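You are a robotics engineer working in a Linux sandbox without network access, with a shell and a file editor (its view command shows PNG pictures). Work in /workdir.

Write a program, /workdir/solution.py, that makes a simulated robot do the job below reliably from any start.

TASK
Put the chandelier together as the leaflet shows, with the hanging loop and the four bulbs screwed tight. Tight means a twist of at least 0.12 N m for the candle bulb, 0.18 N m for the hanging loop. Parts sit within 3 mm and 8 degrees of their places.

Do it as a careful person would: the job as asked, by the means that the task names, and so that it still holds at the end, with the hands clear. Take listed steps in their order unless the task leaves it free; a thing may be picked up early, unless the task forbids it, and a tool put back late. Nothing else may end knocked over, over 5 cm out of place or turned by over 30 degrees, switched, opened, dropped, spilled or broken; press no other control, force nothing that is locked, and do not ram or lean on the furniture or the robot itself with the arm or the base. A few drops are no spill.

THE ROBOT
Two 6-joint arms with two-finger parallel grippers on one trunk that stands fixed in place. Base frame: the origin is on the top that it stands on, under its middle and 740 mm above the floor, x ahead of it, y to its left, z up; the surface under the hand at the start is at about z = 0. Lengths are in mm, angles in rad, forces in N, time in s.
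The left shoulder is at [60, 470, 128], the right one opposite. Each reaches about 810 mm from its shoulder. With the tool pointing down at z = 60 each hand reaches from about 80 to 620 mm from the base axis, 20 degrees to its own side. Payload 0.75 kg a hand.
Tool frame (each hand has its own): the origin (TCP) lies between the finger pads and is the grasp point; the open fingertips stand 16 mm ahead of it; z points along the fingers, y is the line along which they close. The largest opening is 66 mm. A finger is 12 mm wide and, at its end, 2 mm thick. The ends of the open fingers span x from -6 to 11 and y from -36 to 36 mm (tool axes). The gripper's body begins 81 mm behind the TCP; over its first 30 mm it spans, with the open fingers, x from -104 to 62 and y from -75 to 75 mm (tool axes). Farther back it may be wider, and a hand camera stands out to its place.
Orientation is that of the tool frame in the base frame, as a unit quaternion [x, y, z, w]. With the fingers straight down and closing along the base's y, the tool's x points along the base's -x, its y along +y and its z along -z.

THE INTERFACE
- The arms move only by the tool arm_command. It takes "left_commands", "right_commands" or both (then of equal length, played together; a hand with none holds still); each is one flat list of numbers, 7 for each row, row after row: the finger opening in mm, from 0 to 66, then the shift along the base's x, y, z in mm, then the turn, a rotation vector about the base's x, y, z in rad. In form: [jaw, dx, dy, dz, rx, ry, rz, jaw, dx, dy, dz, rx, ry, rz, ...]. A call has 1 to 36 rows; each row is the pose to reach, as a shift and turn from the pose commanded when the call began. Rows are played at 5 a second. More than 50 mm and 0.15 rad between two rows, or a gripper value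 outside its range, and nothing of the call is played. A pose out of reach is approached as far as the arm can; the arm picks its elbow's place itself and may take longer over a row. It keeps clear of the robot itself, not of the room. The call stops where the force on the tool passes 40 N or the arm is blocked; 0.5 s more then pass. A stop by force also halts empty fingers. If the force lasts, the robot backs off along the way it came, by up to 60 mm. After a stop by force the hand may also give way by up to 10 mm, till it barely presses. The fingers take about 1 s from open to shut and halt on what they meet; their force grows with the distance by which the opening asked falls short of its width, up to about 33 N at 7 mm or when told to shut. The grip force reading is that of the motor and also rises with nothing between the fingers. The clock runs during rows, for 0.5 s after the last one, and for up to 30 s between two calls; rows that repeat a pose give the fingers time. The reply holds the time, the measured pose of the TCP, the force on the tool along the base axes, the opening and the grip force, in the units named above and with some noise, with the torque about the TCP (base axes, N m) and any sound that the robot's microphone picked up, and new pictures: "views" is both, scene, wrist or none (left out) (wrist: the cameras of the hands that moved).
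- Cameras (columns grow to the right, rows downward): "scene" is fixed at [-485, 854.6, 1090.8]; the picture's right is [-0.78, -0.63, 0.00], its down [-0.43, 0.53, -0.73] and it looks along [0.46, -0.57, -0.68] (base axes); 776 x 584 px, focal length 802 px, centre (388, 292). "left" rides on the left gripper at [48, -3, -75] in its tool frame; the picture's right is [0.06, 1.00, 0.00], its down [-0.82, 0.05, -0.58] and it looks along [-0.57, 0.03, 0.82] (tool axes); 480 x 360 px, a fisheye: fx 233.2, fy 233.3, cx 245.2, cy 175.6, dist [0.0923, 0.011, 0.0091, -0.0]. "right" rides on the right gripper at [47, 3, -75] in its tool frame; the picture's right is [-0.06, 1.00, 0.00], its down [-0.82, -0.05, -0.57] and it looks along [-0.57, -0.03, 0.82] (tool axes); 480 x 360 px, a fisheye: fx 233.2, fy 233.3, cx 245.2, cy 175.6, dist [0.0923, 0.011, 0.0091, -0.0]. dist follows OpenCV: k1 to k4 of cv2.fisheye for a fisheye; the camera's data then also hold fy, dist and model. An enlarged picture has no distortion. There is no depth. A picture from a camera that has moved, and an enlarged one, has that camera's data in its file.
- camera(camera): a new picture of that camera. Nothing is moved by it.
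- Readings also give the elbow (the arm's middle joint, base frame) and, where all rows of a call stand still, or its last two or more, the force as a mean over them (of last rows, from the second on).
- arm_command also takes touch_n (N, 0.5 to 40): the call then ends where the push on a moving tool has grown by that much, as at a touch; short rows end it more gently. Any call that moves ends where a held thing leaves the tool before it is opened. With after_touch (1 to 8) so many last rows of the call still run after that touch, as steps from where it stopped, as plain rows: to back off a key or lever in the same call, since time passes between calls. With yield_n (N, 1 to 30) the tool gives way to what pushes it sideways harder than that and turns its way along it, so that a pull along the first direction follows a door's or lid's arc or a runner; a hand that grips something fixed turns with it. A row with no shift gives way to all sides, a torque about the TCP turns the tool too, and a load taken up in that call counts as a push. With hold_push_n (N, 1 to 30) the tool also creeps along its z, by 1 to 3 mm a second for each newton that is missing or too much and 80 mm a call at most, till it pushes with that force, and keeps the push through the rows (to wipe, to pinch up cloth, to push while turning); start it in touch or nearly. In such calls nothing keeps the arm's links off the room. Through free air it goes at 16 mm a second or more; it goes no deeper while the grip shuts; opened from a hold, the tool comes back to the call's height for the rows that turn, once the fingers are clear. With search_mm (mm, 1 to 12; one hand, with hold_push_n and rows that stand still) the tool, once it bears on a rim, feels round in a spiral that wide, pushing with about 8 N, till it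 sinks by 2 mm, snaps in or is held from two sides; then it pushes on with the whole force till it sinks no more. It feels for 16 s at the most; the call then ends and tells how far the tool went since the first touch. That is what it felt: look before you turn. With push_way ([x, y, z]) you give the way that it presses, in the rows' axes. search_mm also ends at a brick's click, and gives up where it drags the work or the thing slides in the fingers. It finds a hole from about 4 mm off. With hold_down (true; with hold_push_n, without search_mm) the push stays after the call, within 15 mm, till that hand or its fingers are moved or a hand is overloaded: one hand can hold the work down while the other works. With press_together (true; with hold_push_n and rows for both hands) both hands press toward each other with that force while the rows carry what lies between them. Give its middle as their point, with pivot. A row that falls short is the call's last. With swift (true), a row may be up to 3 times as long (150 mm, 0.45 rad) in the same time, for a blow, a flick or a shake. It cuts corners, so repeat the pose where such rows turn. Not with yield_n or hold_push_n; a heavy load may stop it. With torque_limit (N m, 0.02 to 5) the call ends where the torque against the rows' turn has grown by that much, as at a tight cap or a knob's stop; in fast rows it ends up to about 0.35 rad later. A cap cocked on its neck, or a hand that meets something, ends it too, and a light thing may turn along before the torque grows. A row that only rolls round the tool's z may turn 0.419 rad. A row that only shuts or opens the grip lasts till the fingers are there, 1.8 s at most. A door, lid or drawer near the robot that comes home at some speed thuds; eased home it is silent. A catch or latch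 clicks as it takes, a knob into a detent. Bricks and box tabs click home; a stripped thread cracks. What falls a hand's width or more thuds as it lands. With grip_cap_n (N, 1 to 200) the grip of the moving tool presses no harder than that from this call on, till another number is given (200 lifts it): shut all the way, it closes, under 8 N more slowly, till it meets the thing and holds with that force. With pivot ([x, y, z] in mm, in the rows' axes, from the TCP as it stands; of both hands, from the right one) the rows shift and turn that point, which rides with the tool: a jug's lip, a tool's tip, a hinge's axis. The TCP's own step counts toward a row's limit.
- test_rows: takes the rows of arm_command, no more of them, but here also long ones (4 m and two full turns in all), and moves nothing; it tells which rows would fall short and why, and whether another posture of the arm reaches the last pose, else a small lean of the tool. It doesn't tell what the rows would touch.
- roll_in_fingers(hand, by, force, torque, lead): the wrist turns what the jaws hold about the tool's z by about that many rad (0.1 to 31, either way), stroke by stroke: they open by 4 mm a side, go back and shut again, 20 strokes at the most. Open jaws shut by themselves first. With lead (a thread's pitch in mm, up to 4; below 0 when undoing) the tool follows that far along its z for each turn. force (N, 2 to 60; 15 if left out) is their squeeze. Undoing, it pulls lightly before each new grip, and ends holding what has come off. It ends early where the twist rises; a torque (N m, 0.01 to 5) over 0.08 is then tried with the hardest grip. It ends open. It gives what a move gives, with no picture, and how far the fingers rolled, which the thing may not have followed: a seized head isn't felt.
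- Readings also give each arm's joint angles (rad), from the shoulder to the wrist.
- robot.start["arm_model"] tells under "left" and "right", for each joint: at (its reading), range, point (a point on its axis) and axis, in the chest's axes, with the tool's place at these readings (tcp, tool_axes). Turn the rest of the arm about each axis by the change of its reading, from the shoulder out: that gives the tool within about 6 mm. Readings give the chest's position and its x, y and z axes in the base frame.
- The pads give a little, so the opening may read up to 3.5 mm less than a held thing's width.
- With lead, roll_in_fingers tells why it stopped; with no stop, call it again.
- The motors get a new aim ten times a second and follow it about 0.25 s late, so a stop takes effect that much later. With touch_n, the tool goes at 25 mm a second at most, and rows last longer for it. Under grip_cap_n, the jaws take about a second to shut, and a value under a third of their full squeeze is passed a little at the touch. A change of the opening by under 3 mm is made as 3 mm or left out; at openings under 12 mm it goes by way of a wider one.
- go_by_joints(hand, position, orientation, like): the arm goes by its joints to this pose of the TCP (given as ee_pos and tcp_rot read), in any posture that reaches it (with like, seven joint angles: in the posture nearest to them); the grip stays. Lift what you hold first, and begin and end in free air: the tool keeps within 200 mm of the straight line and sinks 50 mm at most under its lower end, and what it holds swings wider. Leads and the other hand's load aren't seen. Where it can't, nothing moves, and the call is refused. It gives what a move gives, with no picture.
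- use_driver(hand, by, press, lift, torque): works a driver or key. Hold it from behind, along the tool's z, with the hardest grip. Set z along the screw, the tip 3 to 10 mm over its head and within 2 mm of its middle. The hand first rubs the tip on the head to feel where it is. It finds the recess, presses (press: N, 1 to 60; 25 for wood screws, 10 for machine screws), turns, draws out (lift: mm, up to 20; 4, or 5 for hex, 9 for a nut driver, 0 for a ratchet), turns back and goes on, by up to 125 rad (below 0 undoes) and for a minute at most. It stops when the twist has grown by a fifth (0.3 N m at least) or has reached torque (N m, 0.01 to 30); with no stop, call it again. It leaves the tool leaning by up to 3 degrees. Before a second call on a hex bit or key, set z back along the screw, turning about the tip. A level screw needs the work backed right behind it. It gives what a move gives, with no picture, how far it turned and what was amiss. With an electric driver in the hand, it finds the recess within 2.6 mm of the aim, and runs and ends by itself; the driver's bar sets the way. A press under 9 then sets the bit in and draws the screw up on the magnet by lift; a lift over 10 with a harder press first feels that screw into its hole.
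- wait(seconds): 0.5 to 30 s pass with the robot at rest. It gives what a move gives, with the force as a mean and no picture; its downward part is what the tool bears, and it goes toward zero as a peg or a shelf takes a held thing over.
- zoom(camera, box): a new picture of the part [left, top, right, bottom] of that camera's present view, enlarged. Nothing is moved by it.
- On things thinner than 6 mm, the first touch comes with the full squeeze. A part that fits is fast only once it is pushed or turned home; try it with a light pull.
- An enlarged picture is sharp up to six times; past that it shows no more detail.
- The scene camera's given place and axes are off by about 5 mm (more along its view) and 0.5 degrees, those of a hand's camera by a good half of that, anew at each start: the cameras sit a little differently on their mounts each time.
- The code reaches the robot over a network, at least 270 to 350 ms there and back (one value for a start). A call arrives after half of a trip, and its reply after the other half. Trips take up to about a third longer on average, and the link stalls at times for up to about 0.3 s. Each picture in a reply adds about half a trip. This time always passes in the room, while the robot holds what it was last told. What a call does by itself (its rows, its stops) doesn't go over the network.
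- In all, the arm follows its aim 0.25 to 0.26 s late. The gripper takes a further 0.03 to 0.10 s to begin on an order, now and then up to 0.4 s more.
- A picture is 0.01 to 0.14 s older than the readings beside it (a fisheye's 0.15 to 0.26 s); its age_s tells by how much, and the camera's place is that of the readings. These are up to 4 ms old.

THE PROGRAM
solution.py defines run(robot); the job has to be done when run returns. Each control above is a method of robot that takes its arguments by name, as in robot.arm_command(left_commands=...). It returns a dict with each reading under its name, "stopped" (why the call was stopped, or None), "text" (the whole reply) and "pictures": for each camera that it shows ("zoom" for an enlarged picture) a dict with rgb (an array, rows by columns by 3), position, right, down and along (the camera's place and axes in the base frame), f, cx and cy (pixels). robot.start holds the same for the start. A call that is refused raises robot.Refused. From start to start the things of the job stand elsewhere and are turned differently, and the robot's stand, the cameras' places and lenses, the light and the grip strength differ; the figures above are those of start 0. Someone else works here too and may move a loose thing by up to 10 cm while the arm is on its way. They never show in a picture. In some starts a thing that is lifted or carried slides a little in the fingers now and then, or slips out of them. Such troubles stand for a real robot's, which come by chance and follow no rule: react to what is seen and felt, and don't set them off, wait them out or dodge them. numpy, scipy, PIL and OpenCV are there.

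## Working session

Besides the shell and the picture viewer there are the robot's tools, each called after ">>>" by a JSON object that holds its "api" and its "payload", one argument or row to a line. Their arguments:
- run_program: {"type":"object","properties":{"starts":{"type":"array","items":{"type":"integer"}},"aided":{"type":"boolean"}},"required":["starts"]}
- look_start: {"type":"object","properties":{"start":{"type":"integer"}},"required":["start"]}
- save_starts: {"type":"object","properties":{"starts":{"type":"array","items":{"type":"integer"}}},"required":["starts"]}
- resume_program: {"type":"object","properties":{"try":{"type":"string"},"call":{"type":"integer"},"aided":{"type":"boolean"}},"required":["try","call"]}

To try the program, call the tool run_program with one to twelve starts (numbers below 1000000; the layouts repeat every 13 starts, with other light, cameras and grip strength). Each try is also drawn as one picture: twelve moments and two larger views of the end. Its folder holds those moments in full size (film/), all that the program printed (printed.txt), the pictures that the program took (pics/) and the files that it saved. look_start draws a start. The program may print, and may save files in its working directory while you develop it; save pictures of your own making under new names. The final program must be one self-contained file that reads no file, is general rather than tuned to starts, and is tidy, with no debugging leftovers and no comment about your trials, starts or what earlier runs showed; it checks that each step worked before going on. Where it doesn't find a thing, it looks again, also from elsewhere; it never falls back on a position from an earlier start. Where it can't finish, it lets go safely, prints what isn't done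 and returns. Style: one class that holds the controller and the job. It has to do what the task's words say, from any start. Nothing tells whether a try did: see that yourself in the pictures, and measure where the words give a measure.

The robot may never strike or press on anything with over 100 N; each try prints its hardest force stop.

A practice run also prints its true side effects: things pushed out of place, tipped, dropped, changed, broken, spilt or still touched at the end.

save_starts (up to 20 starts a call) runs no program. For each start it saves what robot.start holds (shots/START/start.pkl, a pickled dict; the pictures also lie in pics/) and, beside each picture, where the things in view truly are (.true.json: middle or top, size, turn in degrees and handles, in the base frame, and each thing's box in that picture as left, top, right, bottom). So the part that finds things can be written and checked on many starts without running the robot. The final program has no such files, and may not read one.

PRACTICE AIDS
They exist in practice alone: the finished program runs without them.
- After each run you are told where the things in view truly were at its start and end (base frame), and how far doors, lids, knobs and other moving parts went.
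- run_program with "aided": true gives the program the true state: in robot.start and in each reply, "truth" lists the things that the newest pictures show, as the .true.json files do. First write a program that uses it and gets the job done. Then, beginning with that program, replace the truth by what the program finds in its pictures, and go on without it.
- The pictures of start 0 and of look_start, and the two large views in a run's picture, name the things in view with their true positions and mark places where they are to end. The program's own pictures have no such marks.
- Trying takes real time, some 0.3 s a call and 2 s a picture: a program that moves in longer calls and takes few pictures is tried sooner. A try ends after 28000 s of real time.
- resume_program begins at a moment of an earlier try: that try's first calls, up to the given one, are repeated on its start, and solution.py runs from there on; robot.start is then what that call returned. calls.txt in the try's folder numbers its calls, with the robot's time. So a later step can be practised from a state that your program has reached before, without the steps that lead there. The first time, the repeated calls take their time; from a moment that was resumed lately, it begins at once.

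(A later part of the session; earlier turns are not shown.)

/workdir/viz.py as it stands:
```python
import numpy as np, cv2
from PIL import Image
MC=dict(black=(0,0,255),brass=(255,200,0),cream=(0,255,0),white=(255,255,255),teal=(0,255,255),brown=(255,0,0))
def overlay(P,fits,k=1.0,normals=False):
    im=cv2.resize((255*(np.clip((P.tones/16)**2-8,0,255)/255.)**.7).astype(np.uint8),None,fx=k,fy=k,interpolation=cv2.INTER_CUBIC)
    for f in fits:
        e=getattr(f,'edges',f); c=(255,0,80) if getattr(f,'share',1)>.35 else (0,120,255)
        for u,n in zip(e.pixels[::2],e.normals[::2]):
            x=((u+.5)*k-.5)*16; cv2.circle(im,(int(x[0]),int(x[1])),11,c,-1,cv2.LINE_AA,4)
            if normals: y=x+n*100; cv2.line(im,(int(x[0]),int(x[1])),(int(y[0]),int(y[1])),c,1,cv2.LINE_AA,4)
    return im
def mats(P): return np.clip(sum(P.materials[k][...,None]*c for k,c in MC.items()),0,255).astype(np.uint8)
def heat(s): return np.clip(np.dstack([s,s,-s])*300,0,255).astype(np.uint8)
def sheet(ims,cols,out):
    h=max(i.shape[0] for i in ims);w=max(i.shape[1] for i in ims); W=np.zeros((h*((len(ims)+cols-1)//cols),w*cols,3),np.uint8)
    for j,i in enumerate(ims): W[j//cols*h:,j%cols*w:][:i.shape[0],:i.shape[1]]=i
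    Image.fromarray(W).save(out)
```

```bash
cd /workdir; for s in 100 101 102 103 104 105 106 107 108 109 111; do echo == $s; grep -E "SETBACK|STOPPED|SOUND|END" runs/030_start$s/dev.txt | grep -v "torque" | cut -c1-170; done
```

```text
== 100
[380] SETBACK the collar is not where it was expected
[969] END t 2441.7 cpu 86 pics 287
== 101
[540]   STOPPED stopped in row 3 (right hand): the force on the tool changed by as much as was asked; the commanded pose now l
[540] SETBACK the sleeve sticks on its way down
[576]   STOPPED stopped in row 3 (right hand): the force on the tool changed by as much as was asked; the commanded pose now l
[576] SETBACK the sleeve sticks on its way down
[580] SETBACK the sleeve cannot be brought to its seat as it is held
[584] SETBACK the sleeve cannot be brought to its seat as it is held
[588] SETBACK the sleeve cannot be brought to its seat as it is held
[591] SETBACK the sleeve cannot be brought to its seat as it is held
[596] END t 1353.4 cpu 61 pics 183
== 102
[110] SETBACK the right arm was stopped: out of reach
[335] SETBACK the dish is not where it was expected
[958] END t 2431.4 cpu 85 pics 288
== 103
[784] SETBACK the bulb is not where it was expected
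[1009] END t 2464.6 cpu 85 pics 299
== 104
[973] END t 2383.3 cpu 82 pics 281
== 105
[949] END t 2389.7 cpu 83 pics 281
== 106
[480] SETBACK the collar does not sit as it should
[491]   SOUND heard: thud
[632] SETBACK the sleeve does not sit as it should
[934] SETBACK the bulb is no longer on its seat
[955] SETBACK the bulb is no longer on its seat
[999] SETBACK the bulb is no longer on its seat
[1006] SETBACK the bulb is no longer on its seat
[1019] SETBACK the bulb is no longer on its seat
[1026] SETBACK the bulb is no longer on its seat
[1033] END t 2620.4 cpu 89 pics 298
== 107
[932] END t 2331.9 cpu 83 pics 280
== 108
[72] SETBACK the vase or its seat is not where it was expected
[367] SETBACK the dish or its seat is not where it was expected
[376] SETBACK the dish or its seat is not where it was expected
[1148] END t 2682.6 cpu 97 pics 341
== 109
[299] SETBACK the dish is not where it was expected
[981] END t 2479.9 cpu 86 pics 285
== 111
[986] END t 2413.5 cpu 85 pics 281
```

```bash
cd /workdir && awk '/STEP 11 /,0' runs/030_start101/dev.txt | cut -c1-230 | head -70
```

```text
[511] STEP 11 sleeve t 1179.5 cpu 56
[512]  pick sleeve right [ 128.8 -285.4] lean 0.5 hd 320 cost 1.79
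[515]     pic 162 r bulb:0.80 bulb:0.70 bulb:0.79 bulb:0.23 sleeve:0.73 sleeve:0.96 sleeve:0.89
[516]     pic 163 r bulb:0.79 bulb:0.50 bulb:0.84 sleeve:0.96 sleeve:0.71
[517]    settle 2 n 1 err [ 0.1 -0.3 -1. ] 0.005
[519]    settle 1.5 n 1 err [ 0.4 -0.7  0.2] 0.005
[520]     pic 164 r bulb:0.36 bulb:0.00 sleeve:0.81 sleeve:0.75
[520]    settle 0.8 n 0 err [ 0.2 -0.6  0.3] 0.005
[523]     pic 165 r bulb:0.60 bulb:0.48 sleeve:0.77 sleeve:0.85
[523]  picked held [2.1 0.1 4.2] lean 0.51 w 25.2 f 13.1
[523]   park left
[528]   watch True left [ 62.4 211.  116.7]
[529]     pic 166 r frame:0.58 dish:0.89 collar:0.50 sleeve:0.91
[530]     pic 167 l frame:0.54 bulb:0.82 bulb:0.57 bulb:0.56 bulb:0.52 vase:0.63 dish:0.76 dish:0.71 dish:0.63 loop:0.73 bead:0.76 collar:0.77 collar:0.52 collar:0.76 sleeve:0.54 sleeve:0.52 sleeve:0.58
[530]    look True sleeve at [ -2.2   1.8 131.4] tilt [-0.1  0.3] held [2.2 0.1 4.2] lean 0.51 w 25.2 f 12.7 frame [183.8  28.6] 3.2 F [3.2, 9.1, 0.6]
[532]    settle 1.0 n 2 err [-0.1  0.1  0.7] 0.010
[533]     pic 168 r frame:0.00 dish:0.87 collar:0.58 sleeve:0.87
[534]     pic 169 l frame:0.47 bulb:1.00 bulb:0.52 bulb:0.61 bulb:0.51 vase:0.58 dish:0.78 dish:0.76 dish:0.61 loop:0.74 bead:0.80 collar:0.76 collar:0.54 collar:0.72 sleeve:0.52 sleeve:0.55 sleeve:0.91
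[534]    look True sleeve at [ -0.4  -0.4 119.5] tilt [-0.3  0.3] held [2.2 0.  4.2] lean 0.50 w 25.2 f 12.9 frame [183.6  28.7] 3.2 F [1.4, 3.6, -0.5]
[534]    settle 0.6 n 0 err [-0.4 -0.4  0.5] 0.011
[538]     pic 170 r frame:0.40 dish:0.83 collar:0.67 sleeve:0.90
[539]     pic 171 l frame:0.49 bulb:0.51 bulb:0.80 bulb:0.46 vase:0.57 dish:0.82 dish:0.83 dish:0.59 loop:0.73 bead:0.83 collar:0.73 collar:0.54 collar:0.73 sleeve:0.70
[539]    look True sleeve at [ -0.4  -0.3 109.6] tilt [0.1 1.3] held [2.2 0.1 4.2] lean 0.50 w 25.2 f 12.4 frame [183.3  28.6] 3.2 F [-1.3, -7.1, -2.2]
[539]   entered
[540]   STOPPED stopped in row 3 (right hand): the force on the tool changed by as much as was asked; the commanded pose now l
[540] SETBACK the sleeve sticks on its way down
[547]   watch True left [ 62.2 210.7 117.6]
[548]     pic 172 r frame:0.62 dish:0.87 collar:0.58 sleeve:0.28
[549]     pic 173 l frame:0.52 bulb:0.79 bulb:0.53 bulb:0.52 bulb:0.50 vase:0.58 dish:0.80 dish:0.78 dish:0.62 loop:0.77 bead:0.81 collar:0.78 collar:0.59 collar:0.69 sleeve:0.83 sleeve:0.40 sleeve:1.00
[549]    look True sleeve at [ -3.3   3.9 130.4] tilt [-0.5 -1.8] held [4.3 0.1 4.9] lean 0.47 w 25.2 f 12.8 frame [182.8  25.4] 1.5 F [3.2, 10.5, 1.9]
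[556]    settle 1.0 n 7 err [ 0.2 -0.3 -0.8] 0.003
[557]     pic 174 r frame:0.00 dish:0.84 collar:0.59 sleeve:0.00
[558]     pic 175 l frame:0.50 bulb:0.94 bulb:0.36 bulb:0.47 bulb:0.46 vase:0.57 dish:0.79 dish:0.77 dish:0.51 loop:0.72 bead:0.84 collar:0.77 collar:0.68 collar:0.68 sleeve:0.46 sleeve:0.89
[558]    look True sleeve at [  0.   -0.6 118. ] tilt [0.1 0.1] held [4.  0.  4.9] lean 0.47 w 25.2 f 12.2 frame [182.6  25.4] 1.5 F [-2.7, -4.7, -2.4]
[558]    settle 0.6 n 0 err [ 0.  -0.6 -1. ] 0.002
[562]     pic 176 r frame:0.44 dish:0.82 collar:0.62 sleeve:0.00
[563]     pic 177 l frame:0.50 bulb:1.00 bulb:0.44 bulb:0.77 bulb:0.52 vase:0.58 dish:0.73 dish:0.79 dish:0.52 loop:0.69 bead:0.82 collar:0.72 collar:0.64 collar:0.78 sleeve:0.46
[563]    look True sleeve at [  1.3   3.  111.6] tilt [-0.2 -1. ] held [4.9 0.  5.3] lean 0.44 w 25.2 f 13.0 frame [182.8  25.7] 1.5 F [2.2, 4.2, 4.3]
[565]     pic 178 r frame:0.58 dish:0.86 collar:0.53 sleeve:0.54
[566]     pic 179 l frame:0.56 bulb:0.67 bulb:0.52 bulb:0.48 bulb:0.48 vase:0.55 dish:0.77 dish:0.73 dish:0.49 loop:0.66 bead:0.81 collar:0.81 collar:0.63 collar:0.70 sleeve:0.83 sleeve:0.44 sleeve:0.94 sleeve:0.77
[566]    look True sleeve at [  3.6   5.2 136.3] tilt [-1.3 -3.5] held [ 2.6 -0.1  4.2] lean 0.40 w 25.2 f 12.3 frame [182.7  25.6] 1.5 F [-0.3, -2.8, -1.3]
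[570]    settle 1.0 n 4 err [ 0.3 -0.   1. ] 0.007
[571]     pic 180 r frame:0.44 dish:0.80 collar:0.65 sleeve:0.61
[572]     pic 181 l frame:0.52 bulb:0.93 bulb:0.35 bulb:0.55 bulb:0.43 vase:0.59 dish:0.81 dish:0.79 dish:0.51 loop:0.82 bead:0.79 collar:0.76 collar:0.66 collar:0.71 sleeve:0.49 sleeve:0.56
[572]    look True sleeve at [ -0.2  -0.5 119.4] tilt [-0.2 -0.2] held [ 2.6 -0.1  4.2] lean 0.39 w 25.2 f 12.8 frame [182.6  25.5] 1.5 F [4.9, 12.9, 3.1]
[572]    settle 0.6 n 0 err [-0.2 -0.5  0.4] 0.007
[574]     pic 182 r frame:0.27 dish:0.81 collar:0.69 sleeve:0.77
[575]     pic 183 l frame:0.51 bulb:1.00 bulb:0.44 bulb:0.61 bulb:0.52 vase:0.48 dish:0.79 dish:0.83 dish:0.53 loop:0.62 bead:0.83 collar:0.73 collar:0.68 collar:0.78 sleeve:0.54 sleeve:0.80
[575]    look True sleeve at [  0.1  -0.1 107. ] tilt [0.2 1.2] held [ 1.8 -0.1  4.8] lean 0.40 w 25.2 f 12.6 frame [182.5  25.7] 1.5 F [0.3, -1.5, -0.8]
[575]   entered
[576]   STOPPED stopped in row 3 (right hand): the force on the tool changed by as much as was asked; the commanded pose now l
[576] SETBACK the sleeve sticks on its way down
[580] SETBACK the sleeve cannot be brought to its seat as it is held
[584] SETBACK the sleeve cannot be brought to its seat as it is held
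[588] SETBACK the sleeve cannot be brought to its seat as it is held
[591] SETBACK the sleeve cannot be brought to its seat as it is held
[594]   park left
[595]   park right
[596] END t 1353.4 cpu 61 pics 183
```

```bash
cd /workdir && cat calls.py; python calls.py /workdir/runs/030_start101 535 546; python calls.py /workdir/runs/030_start101 540 540 t; python calls.py /workdir/runs/030_start101 573 579
```

```text
import sys,rd,numpy as np
np.set_printoptions(suppress=True,linewidth=200,precision=2)
L=rd.load(sys.argv[1]); a,b=int(sys.argv[2]),int(sys.argv[3]); txt=len(sys.argv)>4
for n,name,kw,r in L:
    if a<=n<=b and name!='note':
        h=[k[:-9] for k in kw if k.endswith('_commands')] or [kw.get('hand') or kw.get('camera')]; h=h[0]
        rows=np.reshape(kw.get(f'{h}_commands',np.zeros(7)),(-1,7))
        if f'{h}_ee_pos' in r: print(n,name[:6],h[0],len(rows),rows[-1],'->',r[h+'_ee_pos'],np.array(r[h+'_joint angles'])[[0,1,3,4,5,6]],r[h+'_contact_force'],r['stopped'] or '')
        else: print(n,name,kw)
        if txt: print(r['text'])
535 arm_co r 13 [  0.     0.12   1.28 -14.66  -0.02   0.01   0.  ] -> [268.5, 123.5, 155.8] [1.22 0.67 0.89 0.04 1.08 0.03] [3.9, 7.9, 3.1] 
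536 arm_co r 11 [ 0.    0.23  0.32 -2.48 -0.01  0.01 -0.  ] -> [267.0, 122.1, 152.8] [1.22 0.67 0.89 0.04 1.09 0.03] [-4.0, -11.7, -3.2] 
537 arm_co r 11 [ 0.    0.04  0.31 -2.54 -0.01  0.    0.  ] -> [267.4, 122.8, 151.6] [1.22 0.68 0.88 0.04 1.09 0.03] [-1.3, -7.1, -2.2] 
538 zoom {'camera': 'right', 'box': [103, 0, 378, 275]}
539 zoom {'camera': 'left', 'box': [178, 37, 298, 157]}
540 arm_co r 13 [  0.     1.65  -0.05 -38.11   0.03  -0.    -0.01] -> [267.0, 122.5, 140.4] [1.22 0.67 0.93 0.04 1.05 0.04] [5.4, 13.6, 2.2] stopped in row 3 (right hand): the force on the tool changed by as much as was asked; the commanded pose now lies on the row's line, as far along as the tool got
541 wait {'seconds': 0.5}
542 arm_co l 6 [66.  0.  0.  0.  0.  0.  0.] -> [308.4, 254.2, 217.1] [ 0.27 -0.18  2.01  0.81  1.38 -1.68] [0.1, 0.5, -0.5] 
543 wait {'seconds': 0.5}
544 arm_co r 8 [  0.    -6.1  -16.21  27.24   0.     0.    -0.  ] -> [262.7, 103.1, 164.7] [1.22 0.58 1.   0.04 1.07 0.05] [-0.2, -0.6, -2.9] 
545 arm_co r 13 [ 0.    5.61 13.83  7.49  0.02 -0.    0.  ] -> [267.1, 120.7, 173.3] [1.22 0.65 0.87 0.04 1.12 0.04] [5.6, 16.4, 2.6] 
546 test_rows {'left_commands': [66.0, 0.6383624804134342, -2.6038721486787324, 2.796709207731567, -0.011498485419609473, -0.005216556901557569, -0.0005276575828238421]}
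540 arm_co r 13 [  0.     1.65  -0.05 -38.11   0.03  -0.    -0.01] -> [267.0, 122.5, 140.4] [1.22 0.67 0.93 0.04 1.05 0.04] [5.4, 13.6, 2.2] stopped in row 3 (right hand): the force on the tool changed by as much as was asked; the commanded pose now lies on the row's line, as far along as the tool got
clock: 1251.4
left_ee_pos: [308.4, 254.3, 217.1]
left_tcp_rot: [0.707, 0.591, -0.315, 0.226]
left_contact_force: [-0.8, 0.5, -0.8]
left_moment: [-0.02, 0.02, -0.06]
left_gripper_width: 65.8
left_grasp_force: 0.0
left_joint angles: [0.267, -0.182, 0.0, 2.011, 0.813, 1.381, -1.676]
left_elbow: [65.0, 468.9, 434.0]
right_ee_pos: [267.0, 122.5, 140.4]
right_tcp_rot: [-0.538, 0.807, 0.16, 0.186]
right_contact_force: [5.4, 13.6, 2.2]
right_moment: [-0.1, 0.0, -0.04]
right_gripper_width: 25.2
right_grasp_force: 13.2
right_joint angles: [1.223, 0.674, 0.0, 0.927, 0.042, 1.049, 0.035]
right_elbow: [139.9, -250.0, 325.0]
right joints allow a turn about the tool's z of: [2.967, -2.967]
chest position: [0.0, -0.0, 128.1]
chest axes: [[1.0, 0.0, 0.0], [0.0, 1.0, 0.0], [0.0, 0.0, 1.0]]
stopped in row 3 (right hand): the force on the tool changed by as much as was asked; the commanded pose now lies on the row's line, as far along as the tool got
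573 arm_co r 13 [  0.     0.3    1.29 -14.16  -0.02   0.01   0.  ] -> [269.3, 117.5, 148.7] [1.22 0.76 0.72 0.04 1.28 0.03] [0.3, -1.5, -0.8] 
574 zoom {'camera': 'right', 'box': [104, 0, 380, 275]}
575 zoom {'camera': 'left', 'box': [179, 35, 298, 154]}
576 arm_co r 13 [  0.     1.2    0.55 -43.49   0.02  -0.    -0.01] -> [269.8, 117.5, 140.6] [1.22 0.75 0.76 0.04 1.24 0.03] [3.8, 9.8, 2.1] stopped in row 3 (right hand): the force on the tool changed by as much as was asked; the commanded pose now lies on the row's line, as far along as the tool got
577 wait {'seconds': 0.5}
578 arm_co l 6 [66.  0.  0.  0.  0.  0.  0.] -> [309.0, 251.5, 218.9] [ 0.27 -0.18  2.01  0.83  1.37 -1.68] [0.0, 0.3, -0.2] 
579 wait {'seconds': 0.5}
```

```bash
cd /workdir && grep -n "STEP" runs/030_start106/dev.txt | head -20; awk '/STEP 6 /,/STEP 8 /' runs/030_start106/dev.txt | cut -c1-230 | head -110
```

```text
24:[36] STEP 0 vase t 115.1 cpu 23
51:[70] STEP 1 bead t 206.9 cpu 26
78:[98] STEP 2 loop t 260.3 cpu 28
165:[205] STEP 3 dish t 598.1 cpu 35
192:[238] STEP 4 dish t 668.2 cpu 38
219:[271] STEP 5 dish t 733.6 cpu 41
247:[306] STEP 6 dish t 814.8 cpu 43
274:[339] STEP 7 collar t 886.9 cpu 45
301:[373] STEP 8 collar t 956.0 cpu 47
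328:[408] STEP 9 collar t 1022.6 cpu 50
356:[439] STEP 10 collar t 1093.8 cpu 52
384:[485] STEP 11 sleeve t 1194.3 cpu 54
413:[518] STEP 12 sleeve t 1272.4 cpu 57
440:[547] STEP 13 sleeve t 1334.9 cpu 59
467:[579] STEP 14 sleeve t 1403.5 cpu 62
506:[637] STEP 15 bulb t 1513.3 cpu 66
566:[723] STEP 16 bulb t 1764.7 cpu 71
626:[800] STEP 17 bulb t 2007.0 cpu 76
685:[878] STEP 18 bulb t 2236.3 cpu 81
[306] STEP 6 dish t 814.8 cpu 43
[307]  pick dish left [163.4 297.6] lean 0.3 hd 180 cost 0.84
[310]     pic 102 l dish:0.81
[311]     pic 103 l dish:0.75
[312]    settle 2 n 1 err [-0.1  0.4 -0.6] 0.004
[314]    settle 1.5 n 1 err [-0.  -0.6  0.2] 0.003
[315]     pic 104 l dish:0.67
[317]    settle 0.8 n 2 err [-0.  -0.1  0.3] 0.003
[320]     pic 105 l dish:0.73
[320]  picked held [1.4 0.1 7.5] lean 0.29 w 56.3 f 19.6
[324]   watch True right [  29.7 -227.7  114.8]
[325]     pic 106 l frame:0.86 bulb:0.80 bulb:1.00 dish:0.79 sleeve:0.75 sleeve:0.77
[326]     pic 107 r frame:0.64 vase:0.49 dish:0.55 dish:0.76 loop:1.00 bead:0.62 collar:0.82 collar:0.83 collar:0.79
[326]    look True dish at [ -1.8  -1.  133.4] tilt [0.2 0.2] held [1.5 0.1 7.7] lean 0.29 w 56.3 f 20.1 frame [184.   29.1] 1.4 F [4.4, -8.4, 0.5]
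[329]    settle 1.0 n 3 err [-0.1 -0.7  1. ] 0.004
[330]     pic 108 l frame:0.88 bulb:1.00 dish:0.71 sleeve:0.78
[331]     pic 109 r frame:0.59 vase:0.59 dish:0.57 dish:0.87 collar:0.81 collar:0.82 collar:0.74
[331]    look True dish at [  0.2   0.1 119.8] tilt [-0.1 -0.2] held [1.5 0.1 7.7] lean 0.29 w 56.3 f 19.5 frame [183.9  29.2] 1.4 F [0.4, -2.1, -0.4]
[331]    settle 0.6 n 0 err [0.2 0.1 0.8] 0.004
[333]     pic 110 l frame:0.90 bulb:0.96 dish:0.76
[334]     pic 111 r frame:0.60 vase:0.37 dish:0.61 dish:0.28 loop:0.00 collar:0.78 collar:0.23 collar:0.75
[334]    look True dish at [ -0.5   1.  105. ] tilt [ 0.6 -1.7] held [1.3 0.1 7.9] lean 0.28 w 56.3 f 19.2 frame [184.1  29.2] 1.4 F [-3.5, 9.0, -3.5]
[334]   entered
[335]   let go at [-0.6 -0.2  1.3] F [-1.1, 0.8, 0.1]
[338]     pic 112 l frame:0.88 bulb:0.80 dish:0.93 sleeve:0.93
[339]     pic 113 r frame:0.67 vase:0.34 dish:0.62 dish:0.83 collar:0.96 sleeve:0.96
[339]    look True dish at [ 0.3 -0.2 42.5] tilt [-0.1  0.1]  frame [183.7  29.8] 1.4 F [0.3, -0.4, -0.5]
[339] STEP 7 collar t 886.9 cpu 45
[340]  pick collar left [396.3 404.9] lean 0.0 hd 350 cost 0.3
[342]     pic 114 l collar:0.73 collar:0.78
[343]     pic 115 l collar:0.62
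[344]    settle 2 n 1 err [-0.5  0.7 -1.2] 0.004
[347]    settle 1.5 n 2 err [0.2 0.1 0.4] 0.006
[348]     pic 116 l collar:0.65
[348]    settle 0.8 n 0 err [ 0.7  0.1 -0.4] 0.005
[351]     pic 117 l collar:0.78
[351]  picked held [2.3 0.1 9.6] lean 0.01 w 31.1 f 21.9
[354]   watch True right [ -96.6 -272.7  150.1]
[355]     pic 118 l frame:0.91 dish:0.75 collar:0.66 collar:0.58
[356]     pic 119 r frame:0.56 dish:0.74 loop:0.70 bead:0.40 collar:0.84 collar:0.79 collar:0.76 collar:0.81
[356]    look True collar at [  0.8  -1.1 134.4] tilt [-0.4  0.5] held [ 2.1  0.2 10.3] lean 0.01 w 31.1 f 22.3 frame [183.4  29.1] 1.3 F [1.5, -1.2, -0.7]
[358]    settle 1.0 n 2 err [ 0.2 -0.4 -0.3] 0.003
[359]     pic 120 l frame:0.83 dish:0.79 collar:0.67 collar:0.54
[360]     pic 121 r frame:0.58 dish:0.75 loop:0.75 bead:0.79 collar:0.89 collar:0.78 collar:0.74 collar:0.67
[360]    look True collar at [  0.2  -0.6 118.6] tilt [-0.3  0.2] held [ 2.   0.2 10.3] lean 0.00 w 31.1 f 22.4 frame [183.4  29.1] 1.4 F [0.0, 0.7, -1.4]
[365]    settle 0.6 n 5 err [-0.1  0.4  0.1] 0.003
[367]     pic 122 l frame:0.57 dish:0.76 collar:0.69 collar:0.54
[368]     pic 123 r frame:0.51 dish:0.76 loop:0.75 bead:0.52 collar:0.86 collar:0.72 collar:0.72
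[368]    look True collar at [ -0.3   0.3 104.9] tilt [ 1.  -1.7] held [ 2.1  0.1 10.1] lean 0.01 w 31.0 f 21.8 frame [183.5  29.2] 1.0 F [-1.0, 1.0, -1.3]
[368]   entered
[369]   let go at [0.1 0.5 5.4] F [0.5, 0.3, -2.4]
[372]     pic 124 l frame:0.39 dish:0.82 collar:0.79 collar:0.58 collar:0.52
[373]     pic 125 r frame:0.46 vase:0.33 dish:0.64 loop:0.67 bead:0.52 collar:0.85 collar:0.80 collar:0.73 collar:0.68
[373]    look True collar at [ 0.4  1.1 44.9] tilt [-1.1 -0.5]  frame [183.5  29.5] 1.1 F [1.3, -0.6, -0.6]
[373] STEP 8 collar t 956.0 cpu 47
```

```bash
cd /workdir && awk '/STEP 10 /,/STEP 12 /' runs/030_start106/dev.txt | cut -c1-230 | head -110; ls runs/030_start106/ runs/030_start106/film
```

```text
[439] STEP 10 collar t 1093.8 cpu 52
[440]  pick collar left [302.8 212.1] lean 0.3 hd 290 cost 0.65
[443]     pic 150 l frame:0.70 dish:0.90 dish:0.65 collar:0.66 collar:0.63 sleeve:0.73
[444]     pic 151 l frame:0.69 dish:0.68 dish:0.66 collar:0.63 collar:0.84 sleeve:0.67
[445]    settle 2 n 1 err [ 0.6 -1.1  0.1] 0.008
[447]    settle 1.5 n 1 err [-0.6 -0.8 -0.1] 0.007
[448]     pic 152 l dish:0.70 dish:0.80 collar:0.74
[450]    settle 0.8 n 2 err [ 0.5  0.3 -0.3] 0.015
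[453]     pic 153 l collar:0.82
[453]  picked held [3.  0.  7.5] lean 0.31 w 32.0 f 22.6
[457]   watch True right [ -16.4 -228.7  119.9]
[458]     pic 154 l frame:0.90 bulb:0.89 dish:0.86 collar:0.65 sleeve:0.82 sleeve:0.94
[459]     pic 155 r frame:0.73 vase:0.29 dish:0.64 dish:0.66 loop:1.00 bead:0.90 collar:0.78
[459]    look True collar at [  0.2  -1.5 136.2] tilt [-0.3  0.4] held [2.9 0.  8. ] lean 0.31 w 32.0 f 22.1 frame [182.7  29.5] 3.3 F [0.8, -1.2, 0.4]
[462]    settle 1.0 n 3 err [0.1 0.4 1.3] 0.007
[463]     pic 156 l frame:0.00 bulb:0.74 dish:0.87 collar:0.69 sleeve:0.84 sleeve:0.96
[464]     pic 157 r frame:0.66 vase:0.26 dish:0.60 dish:0.44 loop:1.00 bead:0.86 collar:0.68 collar:0.68
[464]    look True collar at [  0.7   0.2 119.7] tilt [-0.4  0. ] held [ 2.9 -0.   8.1] lean 0.31 w 32.0 f 22.0 frame [182.7  29.5] 3.3 F [0.2, -1.1, -0.1]
[471]    settle 0.6 n 7 err [0.2 0.  1.3] 0.005
[474]     pic 158 l frame:0.76 dish:0.86 collar:0.75 sleeve:0.88
[475]     pic 159 r frame:0.60 vase:0.49 dish:0.62 dish:0.74 loop:1.00 bead:0.85 collar:0.67 collar:0.65
[475]    look True collar at [ 0.1  1.2 99.1] tilt [ 0.2 -2.7] held [2.7 0.  8.3] lean 0.32 w 32.0 f 22.9 frame [182.7  29.4] 3.5 F [-3.6, 6.9, -4.6]
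[475]   entered
[476]   let go at [-0.6  0.6  5.4] F [-1.5, 3.5, -1.4]
[479]     pic 160 l frame:0.32 bulb:0.56 dish:0.03 collar:0.04 sleeve:0.05
[480]     pic 161 r frame:0.53 vase:0.17 dish:0.02 dish:0.00 collar:0.00 sleeve:0.97
[480]    look False collar at [-0.   0.  44.3] tilt [-0.  0.]  frame [183.4  28. ] 3.1 F [-0.8, 1.4, -2.6]
[480] SETBACK the collar does not sit as it should
[485] STEP 11 sleeve t 1194.3 cpu 54
[486]  pick sleeve right [ 191.1 -283.8] lean 0.5 hd 320 cost 1.99
[489]     pic 162 r bulb:0.73 bulb:0.76 bulb:0.51 bulb:0.68 sleeve:0.87 sleeve:0.92
[490]     pic 163 r bulb:0.73 bulb:0.81 bulb:0.68 sleeve:0.58 sleeve:0.96
[491]   SOUND heard: thud
[491]    settle 2 n 1 err [ 0.2 -0.3 -1.4] 0.007
[493]    settle 1.5 n 1 err [-0.4  0.1  0.1] 0.004
[494]     pic 164 r bulb:0.52 bulb:0.34 bulb:0.36 sleeve:0.63 sleeve:0.90
[494]    settle 0.8 n 0 err [-0.4  0.4  0.1] 0.005
[497]     pic 165 r bulb:0.68 bulb:0.65 bulb:0.58 sleeve:0.78 sleeve:0.77
[497]  picked held [ 1.4 -0.   4.8] lean 0.50 w 24.5 f 13.0
[497]   park left
[502]   watch True left [ 59.  219.6 113.8]
[503]     pic 166 r frame:0.38 dish:0.62 collar:0.59 sleeve:0.89
[504]     pic 167 l frame:0.68 bulb:0.46 bulb:0.49 bulb:0.43 bulb:0.52 vase:0.71 dish:0.08 dish:0.88 dish:0.56 loop:0.72 bead:0.98 collar:0.00 collar:0.58 collar:0.82 sleeve:0.60 sleeve:0.91
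[504]    look True sleeve at [ -2.   -3.6 132.7] tilt [-0.3  0.3] held [1.7 0.  4.2] lean 0.49 w 24.5 f 12.3 frame [183.2  29.8] 3.0 F [-0.8, -1.8, -2.3]
[508]    settle 1.0 n 4 err [0.2 0.1 0.5] 0.007
[509]     pic 168 r frame:0.42 dish:0.70 collar:0.61 sleeve:0.89
[510]     pic 169 l frame:0.56 bulb:0.83 bulb:0.59 bulb:0.41 bulb:0.52 vase:0.63 dish:0.09 dish:0.87 dish:0.59 loop:0.74 bead:0.97 collar:0.00 collar:0.65 collar:0.82 sleeve:0.90 sleeve:0.63 sleeve:0.90
[510]    look True sleeve at [ -0.4  -0.1 119.3] tilt [-0.4  0.1] held [1.8 0.  4.2] lean 0.49 w 24.5 f 12.9 frame [183.2  29.8] 3.0 F [1.5, 4.1, 0.8]
[510]    settle 0.6 n 0 err [-0.4 -0.1  0.3] 0.005
[512]     pic 170 r frame:0.32 dish:0.70 collar:0.60 sleeve:0.78
[513]     pic 171 l frame:0.56 bulb:0.92 bulb:0.69 bulb:0.36 bulb:0.43 vase:0.61 dish:0.11 dish:0.87 dish:0.56 loop:0.75 bead:0.95 collar:0.00 collar:0.63 collar:0.78 sleeve:0.73 sleeve:0.68 sleeve:0.90
[513]    look True sleeve at [ -0.4  -1.2 105.8] tilt [0.  1.5] held [1.8 0.1 4.2] lean 0.49 w 24.5 f 12.7 frame [183.2  29.8] 3.0 F [-3.6, -9.5, -4.1]
[513]   entered
[514]   let go at [0.3 0.8 0.6] F [3.1, 8.1, 1.3]
[517]     pic 172 r frame:0.38 dish:0.81 collar:0.67 sleeve:0.95
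[518]     pic 173 l frame:0.63 vase:0.68 dish:0.09 dish:0.77 dish:0.60 bead:0.94 collar:0.00 collar:0.73 collar:0.72 sleeve:0.89 sleeve:0.83
[518]    look True sleeve at [ 0.9  0.3 61.3] tilt [-0.  0.]  frame [183.2  29.9] 3.2 F [-3.9, -13.4, -3.2]
[518] STEP 12 sleeve t 1272.4 cpu 57
runs/030_start106/:
calls.txt
dev.txt
film
film.png
log.pkl
ov
pics
printed.txt
solution.py
st

runs/030_start106/film:
00_0s.png
01_58s.png
02_135s.png
03_242s.png
04_377s.png
05_598s.png
06_875s.png
07_1088s.png
08_1345s.png
09_1742s.png
10_2148s.png
11_2621s.png
```

View /workdir/runs/030_start106/film.png

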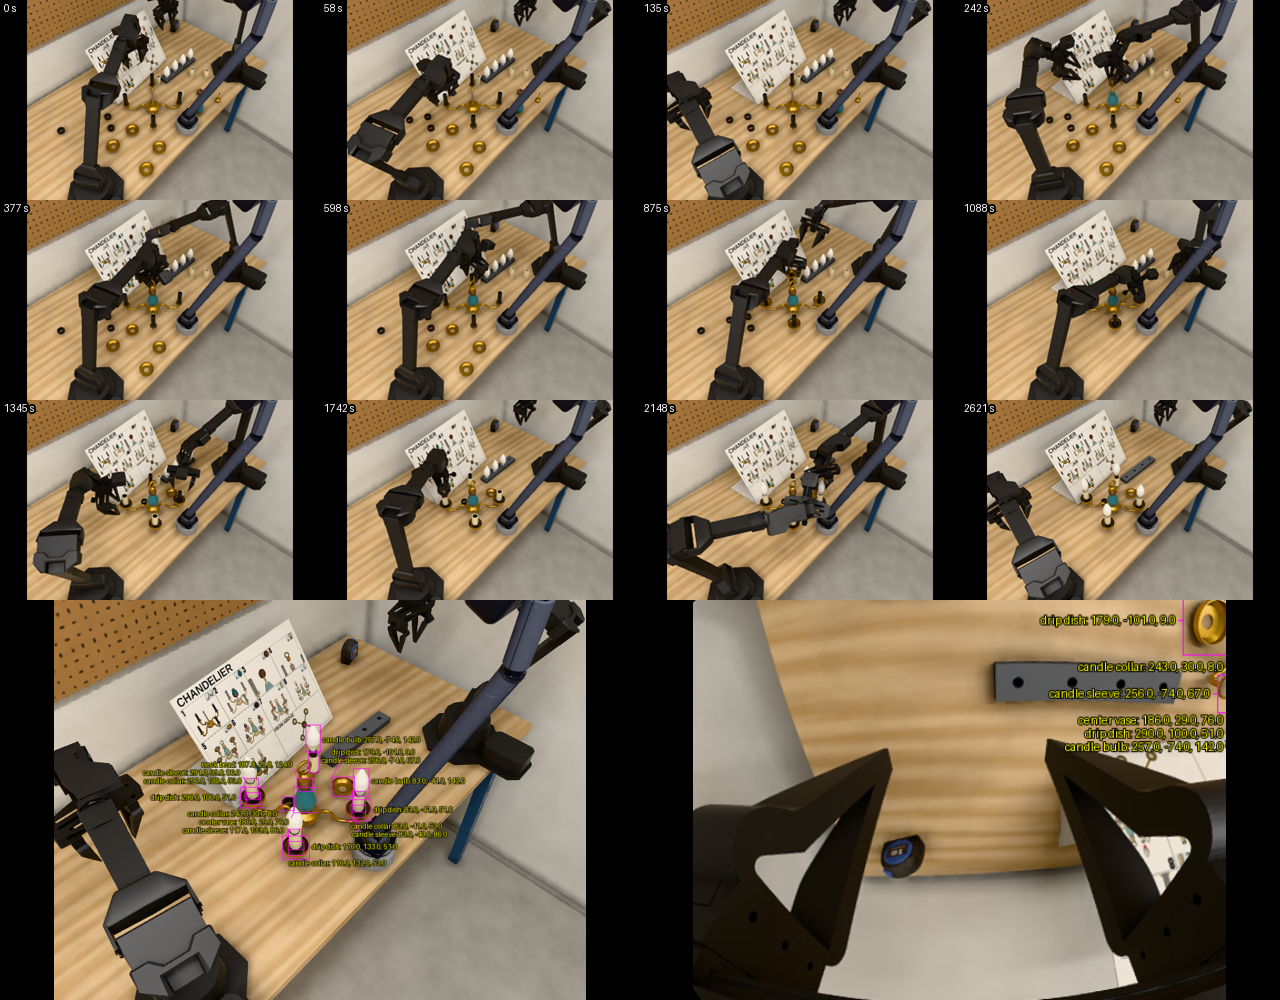

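```bash
cd /workdir && cat ov.py; python ov.py 030_start106 3 0.9 158 159 160 161 167 173; python calls.py /workdir/runs/030_start106 472 485
```

```text
import sys,glob; sys.path.insert(0,'/workdir')
import viz,numpy as np,cv2
from PIL import Image
r=sys.argv[1]; d=sorted(glob.glob(f'/workdir/runs/{r}*'),key=len)[0] if r!='last' else sorted(glob.glob('/workdir/runs/*'))[-1]
cols=int(sys.argv[2]); k=float(sys.argv[3]); ims=[]
for n in sys.argv[4:]:
    f=glob.glob(f'{d}/ov/{int(n):03d}.*g')[0] if n.isdigit() else glob.glob(f'{d}/{n}*')[0]
    im=cv2.resize(np.array(Image.open(f).convert('RGB')),None,fx=k,fy=k,interpolation=cv2.INTER_AREA if k<1 else cv2.INTER_CUBIC); cv2.putText(im,n[-14:],(3,14),0,.5,(255,255,0),1,cv2.LINE_AA); ims.append(im)
viz.sheet(ims,cols,'/workdir/tmp/a.png')
472 arm_co l 14 [  0.     0.22  -0.76 -15.53   0.02   0.01   0.  ] -> [278.1, -56.1, 128.9] [ 1.2   0.57  1.09 -0.06  1.18  0.23] [-3.0, 6.7, 1.3] 
473 arm_co l 9 [ 0.   -0.06 -0.15 -2.52  0.01 -0.   -0.  ] -> [277.4, -55.0, 117.3] [ 1.2   0.59  1.09 -0.07  1.19  0.23] [-3.6, 6.9, -4.6] 
474 zoom {'camera': 'left', 'box': [86, 0, 413, 327]}
475 zoom {'camera': 'right', 'box': [193, 33, 309, 149]}
476 arm_co l 13 [  0.     0.42  -0.28 -51.12  -0.04  -0.01  -0.  ] -> [277.6, -54.8, 68.0] [ 1.2   0.6   1.25 -0.07  0.98  0.24] [-1.5, 3.5, -1.4] 
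477 arm_co l 6 [40.4  0.   0.   0.   0.   0.   0. ] -> [277.7, -56.1, 68.5] [ 1.2   0.6   1.25 -0.06  0.97  0.24] [1.1, -2.5, 0.2] 
478 arm_co l 12 [40.4  -1.22  1.19 87.79  0.    0.   -0.  ] -> [278.2, -55.2, 151.1] [ 1.2   0.55  1.05 -0.06  1.23  0.23] [-0.8, 1.4, -2.6] 
479 zoom {'camera': 'left', 'box': [153, 0, 344, 190]}
480 zoom {'camera': 'right', 'box': [196, 2, 302, 107]}
481 wait {'seconds': 0.5}
482 arm_co l 6 [50.2  0.   0.   0.   0.   0.   0. ] -> [278.8, -55.2, 154.5] [ 1.2   0.55  1.04 -0.06  1.24  0.23] [-2.3, 5.5, -2.6] 
483 arm_co l 7 [50.2  -4.54  9.45 29.7   0.01 -0.    0.  ] -> [275.0, -48.2, 181.6] [ 1.2   0.52  1.01 -0.06  1.31  0.23] [4.6, -11.1, 3.0] 
484 wait {'seconds': 0.5}
485 arm_co r 6 [66.  0.  0.  0.  0.  0.  0.] -> [267.8, -188.8, 219.6] [ 0.63 -0.37  2.17  0.74  0.9  -1.21] [-0.6, -0.8, 0.2] 
```

View /workdir/tmp/a.png

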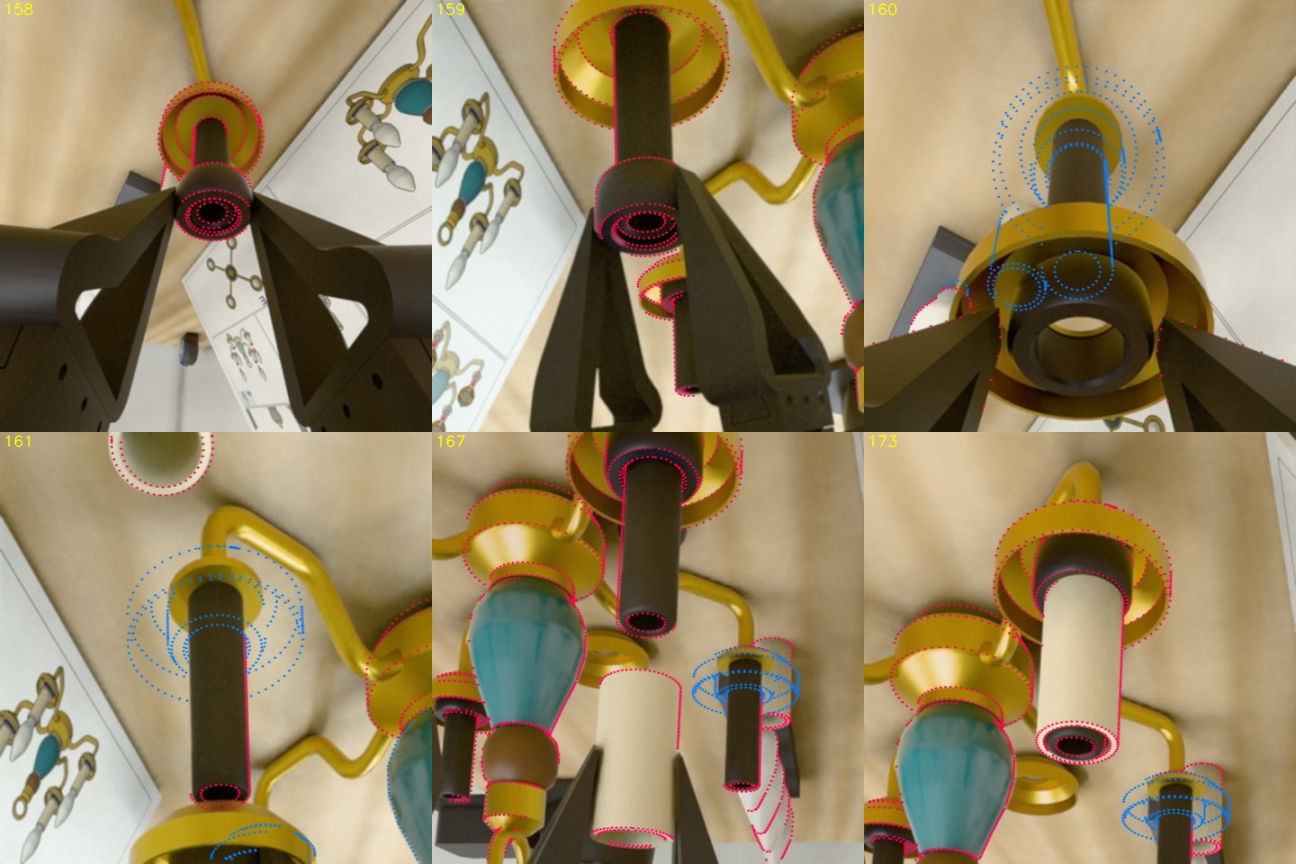

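```bash
cd /workdir && awk '/STEP 0 /,/STEP 1 /' runs/030_start108/dev.txt | cut -c1-220 | head -70; grep -n -B16 -A22 "\[367\] SETBACK" runs/030_start108/dev.txt | cut -c1-220
```

```text
[36] STEP 0 vase t 112.2 cpu 24
[37]  pick vase right [   8. -118.] lean 0.3 hd 140 cost 0.52
[39]     pic 17 r frame:0.65 vase:0.72
[40]     pic 18 r vase:0.56
[42]    settle 2 n 2 err [ 0.4 -0.8  0.5] 0.008
[44]    settle 1.5 n 1 err [ 1.  -0.7 -0.2] 0.004
[45]     pic 19 r vase:0.49 sleeve:0.87
[48]    settle 0.8 n 3 err [ 0.2 -0.   0.3] 0.009
[51]     pic 20 r vase:0.62 sleeve:0.89
[51]  picked held [ 2.2  0.1 10.9] lean 0.30 w 54.3 f 22.2
[54]   watch True left [109.6 192.4 112.2]
[55]     pic 21 r frame:0.67 vase:0.47 dish:0.59 collar:0.94 collar:0.67 collar:0.38
[56]     pic 22 l frame:0.90 vase:0.51 loop:0.92 sleeve:0.43 sleeve:0.93
[56]    look True vase at [ -0.2   1.7 166.7] tilt [0.  0.2] held [ 1.6  0.2 11.3] lean 0.31 w 54.3 f 22.2 frame [190.1  28.8] -0.8 F [1.3, 5.0, 0.3]
[59]    settle 1.0 n 3 err [ 0.2  0.9 -1.5] 0.005
[60]     pic 23 r frame:0.72 vase:0.49 dish:0.67 collar:0.00 collar:0.64
[61]     pic 24 l frame:0.94 vase:0.72 loop:0.91 sleeve:0.95
[61]    look True vase at [ -0.    0.9 155.1] tilt [ 0.  -0.4] held [ 1.4  0.2 11.4] lean 0.30 w 54.3 f 22.4 frame [190.4  28.9] -0.8 F [2.5, 7.7, 0.3]
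[65]    settle 0.6 n 4 err [-0.1  0.4  0.9] 0.013
[68]     pic 25 r frame:0.76 vase:0.33 dish:0.77 collar:0.26 collar:0.43 collar:0.72
[69]     pic 26 l frame:0.94 vase:0.00 loop:0.92 sleeve:0.94
[69]    look False vase at [  0.1   1.5 141.6] tilt [-0.2  4.3] held [-0.4  0.6 12.9] lean 0.35 w 54.3 f 22.2 frame [190.9  28.9] -0.9 F [-0.4, -2.0, -1.3]
[71]     pic 27 r frame:0.72 vase:0.33 dish:0.63 collar:0.28 collar:0.00 collar:0.70
[72]     pic 28 l frame:0.94 vase:0.09 loop:0.90 sleeve:0.47 sleeve:0.96
[72]    look False vase at [ -0.2   3.  163.5] tilt [-0.6  5. ] held [-1.3  0.8 13.6] lean 0.37 w 54.3 f 22.6 frame [190.9  29.1] -0.9 F [-2.7, -5.8, -4.1]
[72] SETBACK the vase or its seat is not where it was expected
[79]   watch True left [107.8 192.  113.9]
[80]     pic 29 r frame:0.64 vase:0.28 dish:0.00 dish:0.00 collar:0.53 collar:0.37
[81]     pic 30 l frame:0.82 vase:0.61 loop:0.92 bead:0.61 sleeve:0.30 sleeve:0.96
[81]    look True vase at [  1.1  -3.6 176.2] tilt [-0.3 -3.5] held [ 3.6  0.7 11.6] lean 0.31 w 54.3 f 22.4 frame [191.3  29.5] -0.9 F [-0.4, -1.2, -2.1]
[82]    settle 1.0 n 1 err [-0.4 -0.2  1.6] 0.003
[83]     pic 31 r frame:0.74 vase:0.33 dish:0.45 collar:0.31 collar:0.71
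[84]     pic 32 l frame:0.92 vase:0.46 loop:0.91 sleeve:1.00 sleeve:0.98
[84]    look True vase at [ -0.1   0.4 159. ] tilt [0.6 1.4] held [ 1.9  0.2 11.2] lean 0.33 w 54.3 f 22.1 frame [191.3  29.4] -0.9 F [-1.8, -3.1, -2.5]
[87]    settle 0.6 n 3 err [0.2 0.3 0.1] 0.003
[89]     pic 33 r frame:0.73 vase:0.33 dish:0.57 collar:0.31 collar:0.58 collar:0.79
[90]     pic 34 l frame:0.94 vase:0.40 loop:0.96 sleeve:1.00 sleeve:0.88
[90]    look True vase at [  0.1  -0.8 144.9] tilt [0.5 2.4] held [ 0.8  0.2 11.4] lean 0.35 w 54.3 f 22.8 frame [191.1  29.2] -0.9 F [-0.1, -2.1, -2.5]
[90]   entered
[93]   let go at [-0.6  0.4  0.8] F [-0.5, -0.3, -2.8]
[96]     pic 35 r frame:0.71 vase:0.40 dish:0.61 dish:0.69 collar:0.70
[97]     pic 36 l frame:0.89 vase:0.57 loop:0.97 sleeve:0.97
[97]    look True vase at [-0.2 -0.9 41.5] tilt [ 0.  -0.1]  frame [190.2  28.5] -0.6 F [0.1, 1.1, -0.2]
[97] STEP 1 bead t 246.8 cpu 29
245-[343]   park right
246-[348]   watch True right [-139.6 -171.2  117.1]
247-[349]     pic 102 l frame:0.93 dish:0.82 sleeve:0.23
248-[350]     pic 103 r frame:0.62 vase:0.44 dish:0.70 dish:0.81 loop:0.75 bead:0.67
249-[350]    look True dish at [ -3.7   1.2 134. ] tilt [ 0.6 -0.1] held [2.6 0.1 7.8] lean 0.30 w 56.2 f 19.4 frame [189.   27.7] 0.3 F [-0.1, -1.5, -2.2]
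250-[352]    settle 1.0 n 2 err [-0.   0.9  1.2] 0.003
251-[353]     pic 104 l frame:0.94 dish:0.80
252-[354]     pic 105 r frame:0.60 vase:0.44 dish:0.54 dish:0.85 dish:0.37 loop:0.73 bead:0.47
253-[354]    look True dish at [  0.6  -0.6 120.1] tilt [ 0.2 -0.1] held [2.6 0.1 7.8] lean 0.30 w 56.2 f 18.9 frame [189.  28.] 0.3 F [-1.5, 6.8, -1.7]
254-[359]    settle 0.6 n 5 err [-0.4  0.2  0.7] 0.012
255-[363]     pic 106 l frame:0.90 dish:0.00
256-[364]     pic 107 r frame:0.52 vase:0.53 dish:0.20 dish:0.78 dish:0.51 loop:0.76 bead:0.39 collar:0.18
257-[364]    look False dish at [ -0.7  -1.4 102.2] tilt [ 0.1 -2.5] held [2.6 0.1 7.8] lean 0.30 w 54.3 f 18.3 frame [188.4  28.1] 2.2 F [1.8, -6.1, 4.4]
258-[366]     pic 108 l frame:0.85 dish:0.00
259-[367]     pic 109 r frame:0.26 vase:0.00 dish:0.00 dish:0.75 dish:0.27 loop:0.75 bead:0.48 collar:0.00 collar:0.77
260-[367]    look False dish at [ -0.6  -4.6 122.8] tilt [ 0.2 -2.2] held [2.6 0.1 7.8] lean 0.30 w 54.3 f 18.0 frame [187.4  29. ] 2.3 F [0.5, 0.4, 1.2]
261:[367] SETBACK the dish or its seat is not where it was expected
262-[374]   watch True right [-193.8 -103.3  112.1]
263-[375]     pic 110 l frame:0.90 dish:0.00 sleeve:0.30
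264-[376]     pic 111 r frame:0.64 vase:0.46 dish:0.34 dish:0.61 loop:1.00 bead:0.50 collar:0.78 sleeve:0.96
265-[376]    look False dish at [ -5.5 -10.5 136.6] tilt [ 0.1 -0.3] held [-8.6  0.6  5.6] lean 0.31 w 54.3 f 18.3 frame [188.   28.8] 2.1 F [1.8, -6.8, 0.7]
266-[376] SETBACK the dish or its seat is not where it was expected
267-[383]   watch True right [-139.8 -170.1  119.5]
268-[384]     pic 112 l frame:0.83 dish:0.00 sleeve:0.12
269-[385]     pic 113 r frame:0.58 vase:0.29 dish:0.42 dish:0.80 dish:0.16 loop:0.87 bead:0.48 collar:0.11 collar:0.74
270-[385]    look True dish at [  4.8   2.6 128.8] tilt [ 0.6 -0.2] held [-3.   0.9  6.7] lean 0.30 w 54.3 f 18.4 frame [187.5  29. ] 2.2 F [-0.9, 5.8, -2.3]
271-[386]    settle 1.0 n 1 err [ 0.2 -0.7  1.4] 0.003
272-[387]     pic 114 l frame:0.95 dish:0.00 sleeve:0.40
273-[388]     pic 115 r frame:0.58 vase:0.08 dish:0.39 dish:0.90 dish:0.38 loop:0.92 bead:0.61 collar:1.00
274-[388]    look True dish at [  0.8  -1.5 119.8] tilt [-0.1  0.1] held [-2.7  1.   7.8] lean 0.30 w 54.3 f 18.6 frame [187.8  28.8] 2.3 F [-0.1, 4.1, -2.2]
275-[390]    settle 0.6 n 2 err [-0.3 -0.5 -1.1] 0.006
276-[394]     pic 116 l frame:0.75 dish:0.49 sleeve:0.00
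277-[395]     pic 117 r frame:0.51 vase:0.63 dish:0.00 dish:0.83 dish:0.50 loop:0.83 bead:0.59 collar:0.92 collar:0.18
278-[395]    look True dish at [  1.2  -2.9 110.1] tilt [ 0.7 -1.2] held [-2.8  0.4  6.7] lean 0.30 w 54.1 f 17.9 frame [187.5  28.8] 2.3 F [-0.2, 4.8, 5.2]
279-[397]     pic 118 l frame:0.80 dish:0.52 sleeve:0.00
280-[398]     pic 119 r frame:0.56 vase:0.17 dish:0.00 dish:0.84 dish:0.55 loop:0.87 bead:0.64 collar:0.16 collar:1.00 collar:0.69
281-[398]    look True dish at [  0.8  -4.7 128.7] tilt [ 0.9 -0.8] held [-2.6 -0.1  6.6] lean 0.30 w 54.1 f 17.7 frame [187.5  29.1] 2.3 F [0.9, -3.1, -0.6]
282-[401]    settle 1.0 n 3 err [ 0.2 -0.9 -0.4] 0.015
283-[402]     pic 120 l frame:0.83 dish:0.51 sleeve:0.00
```

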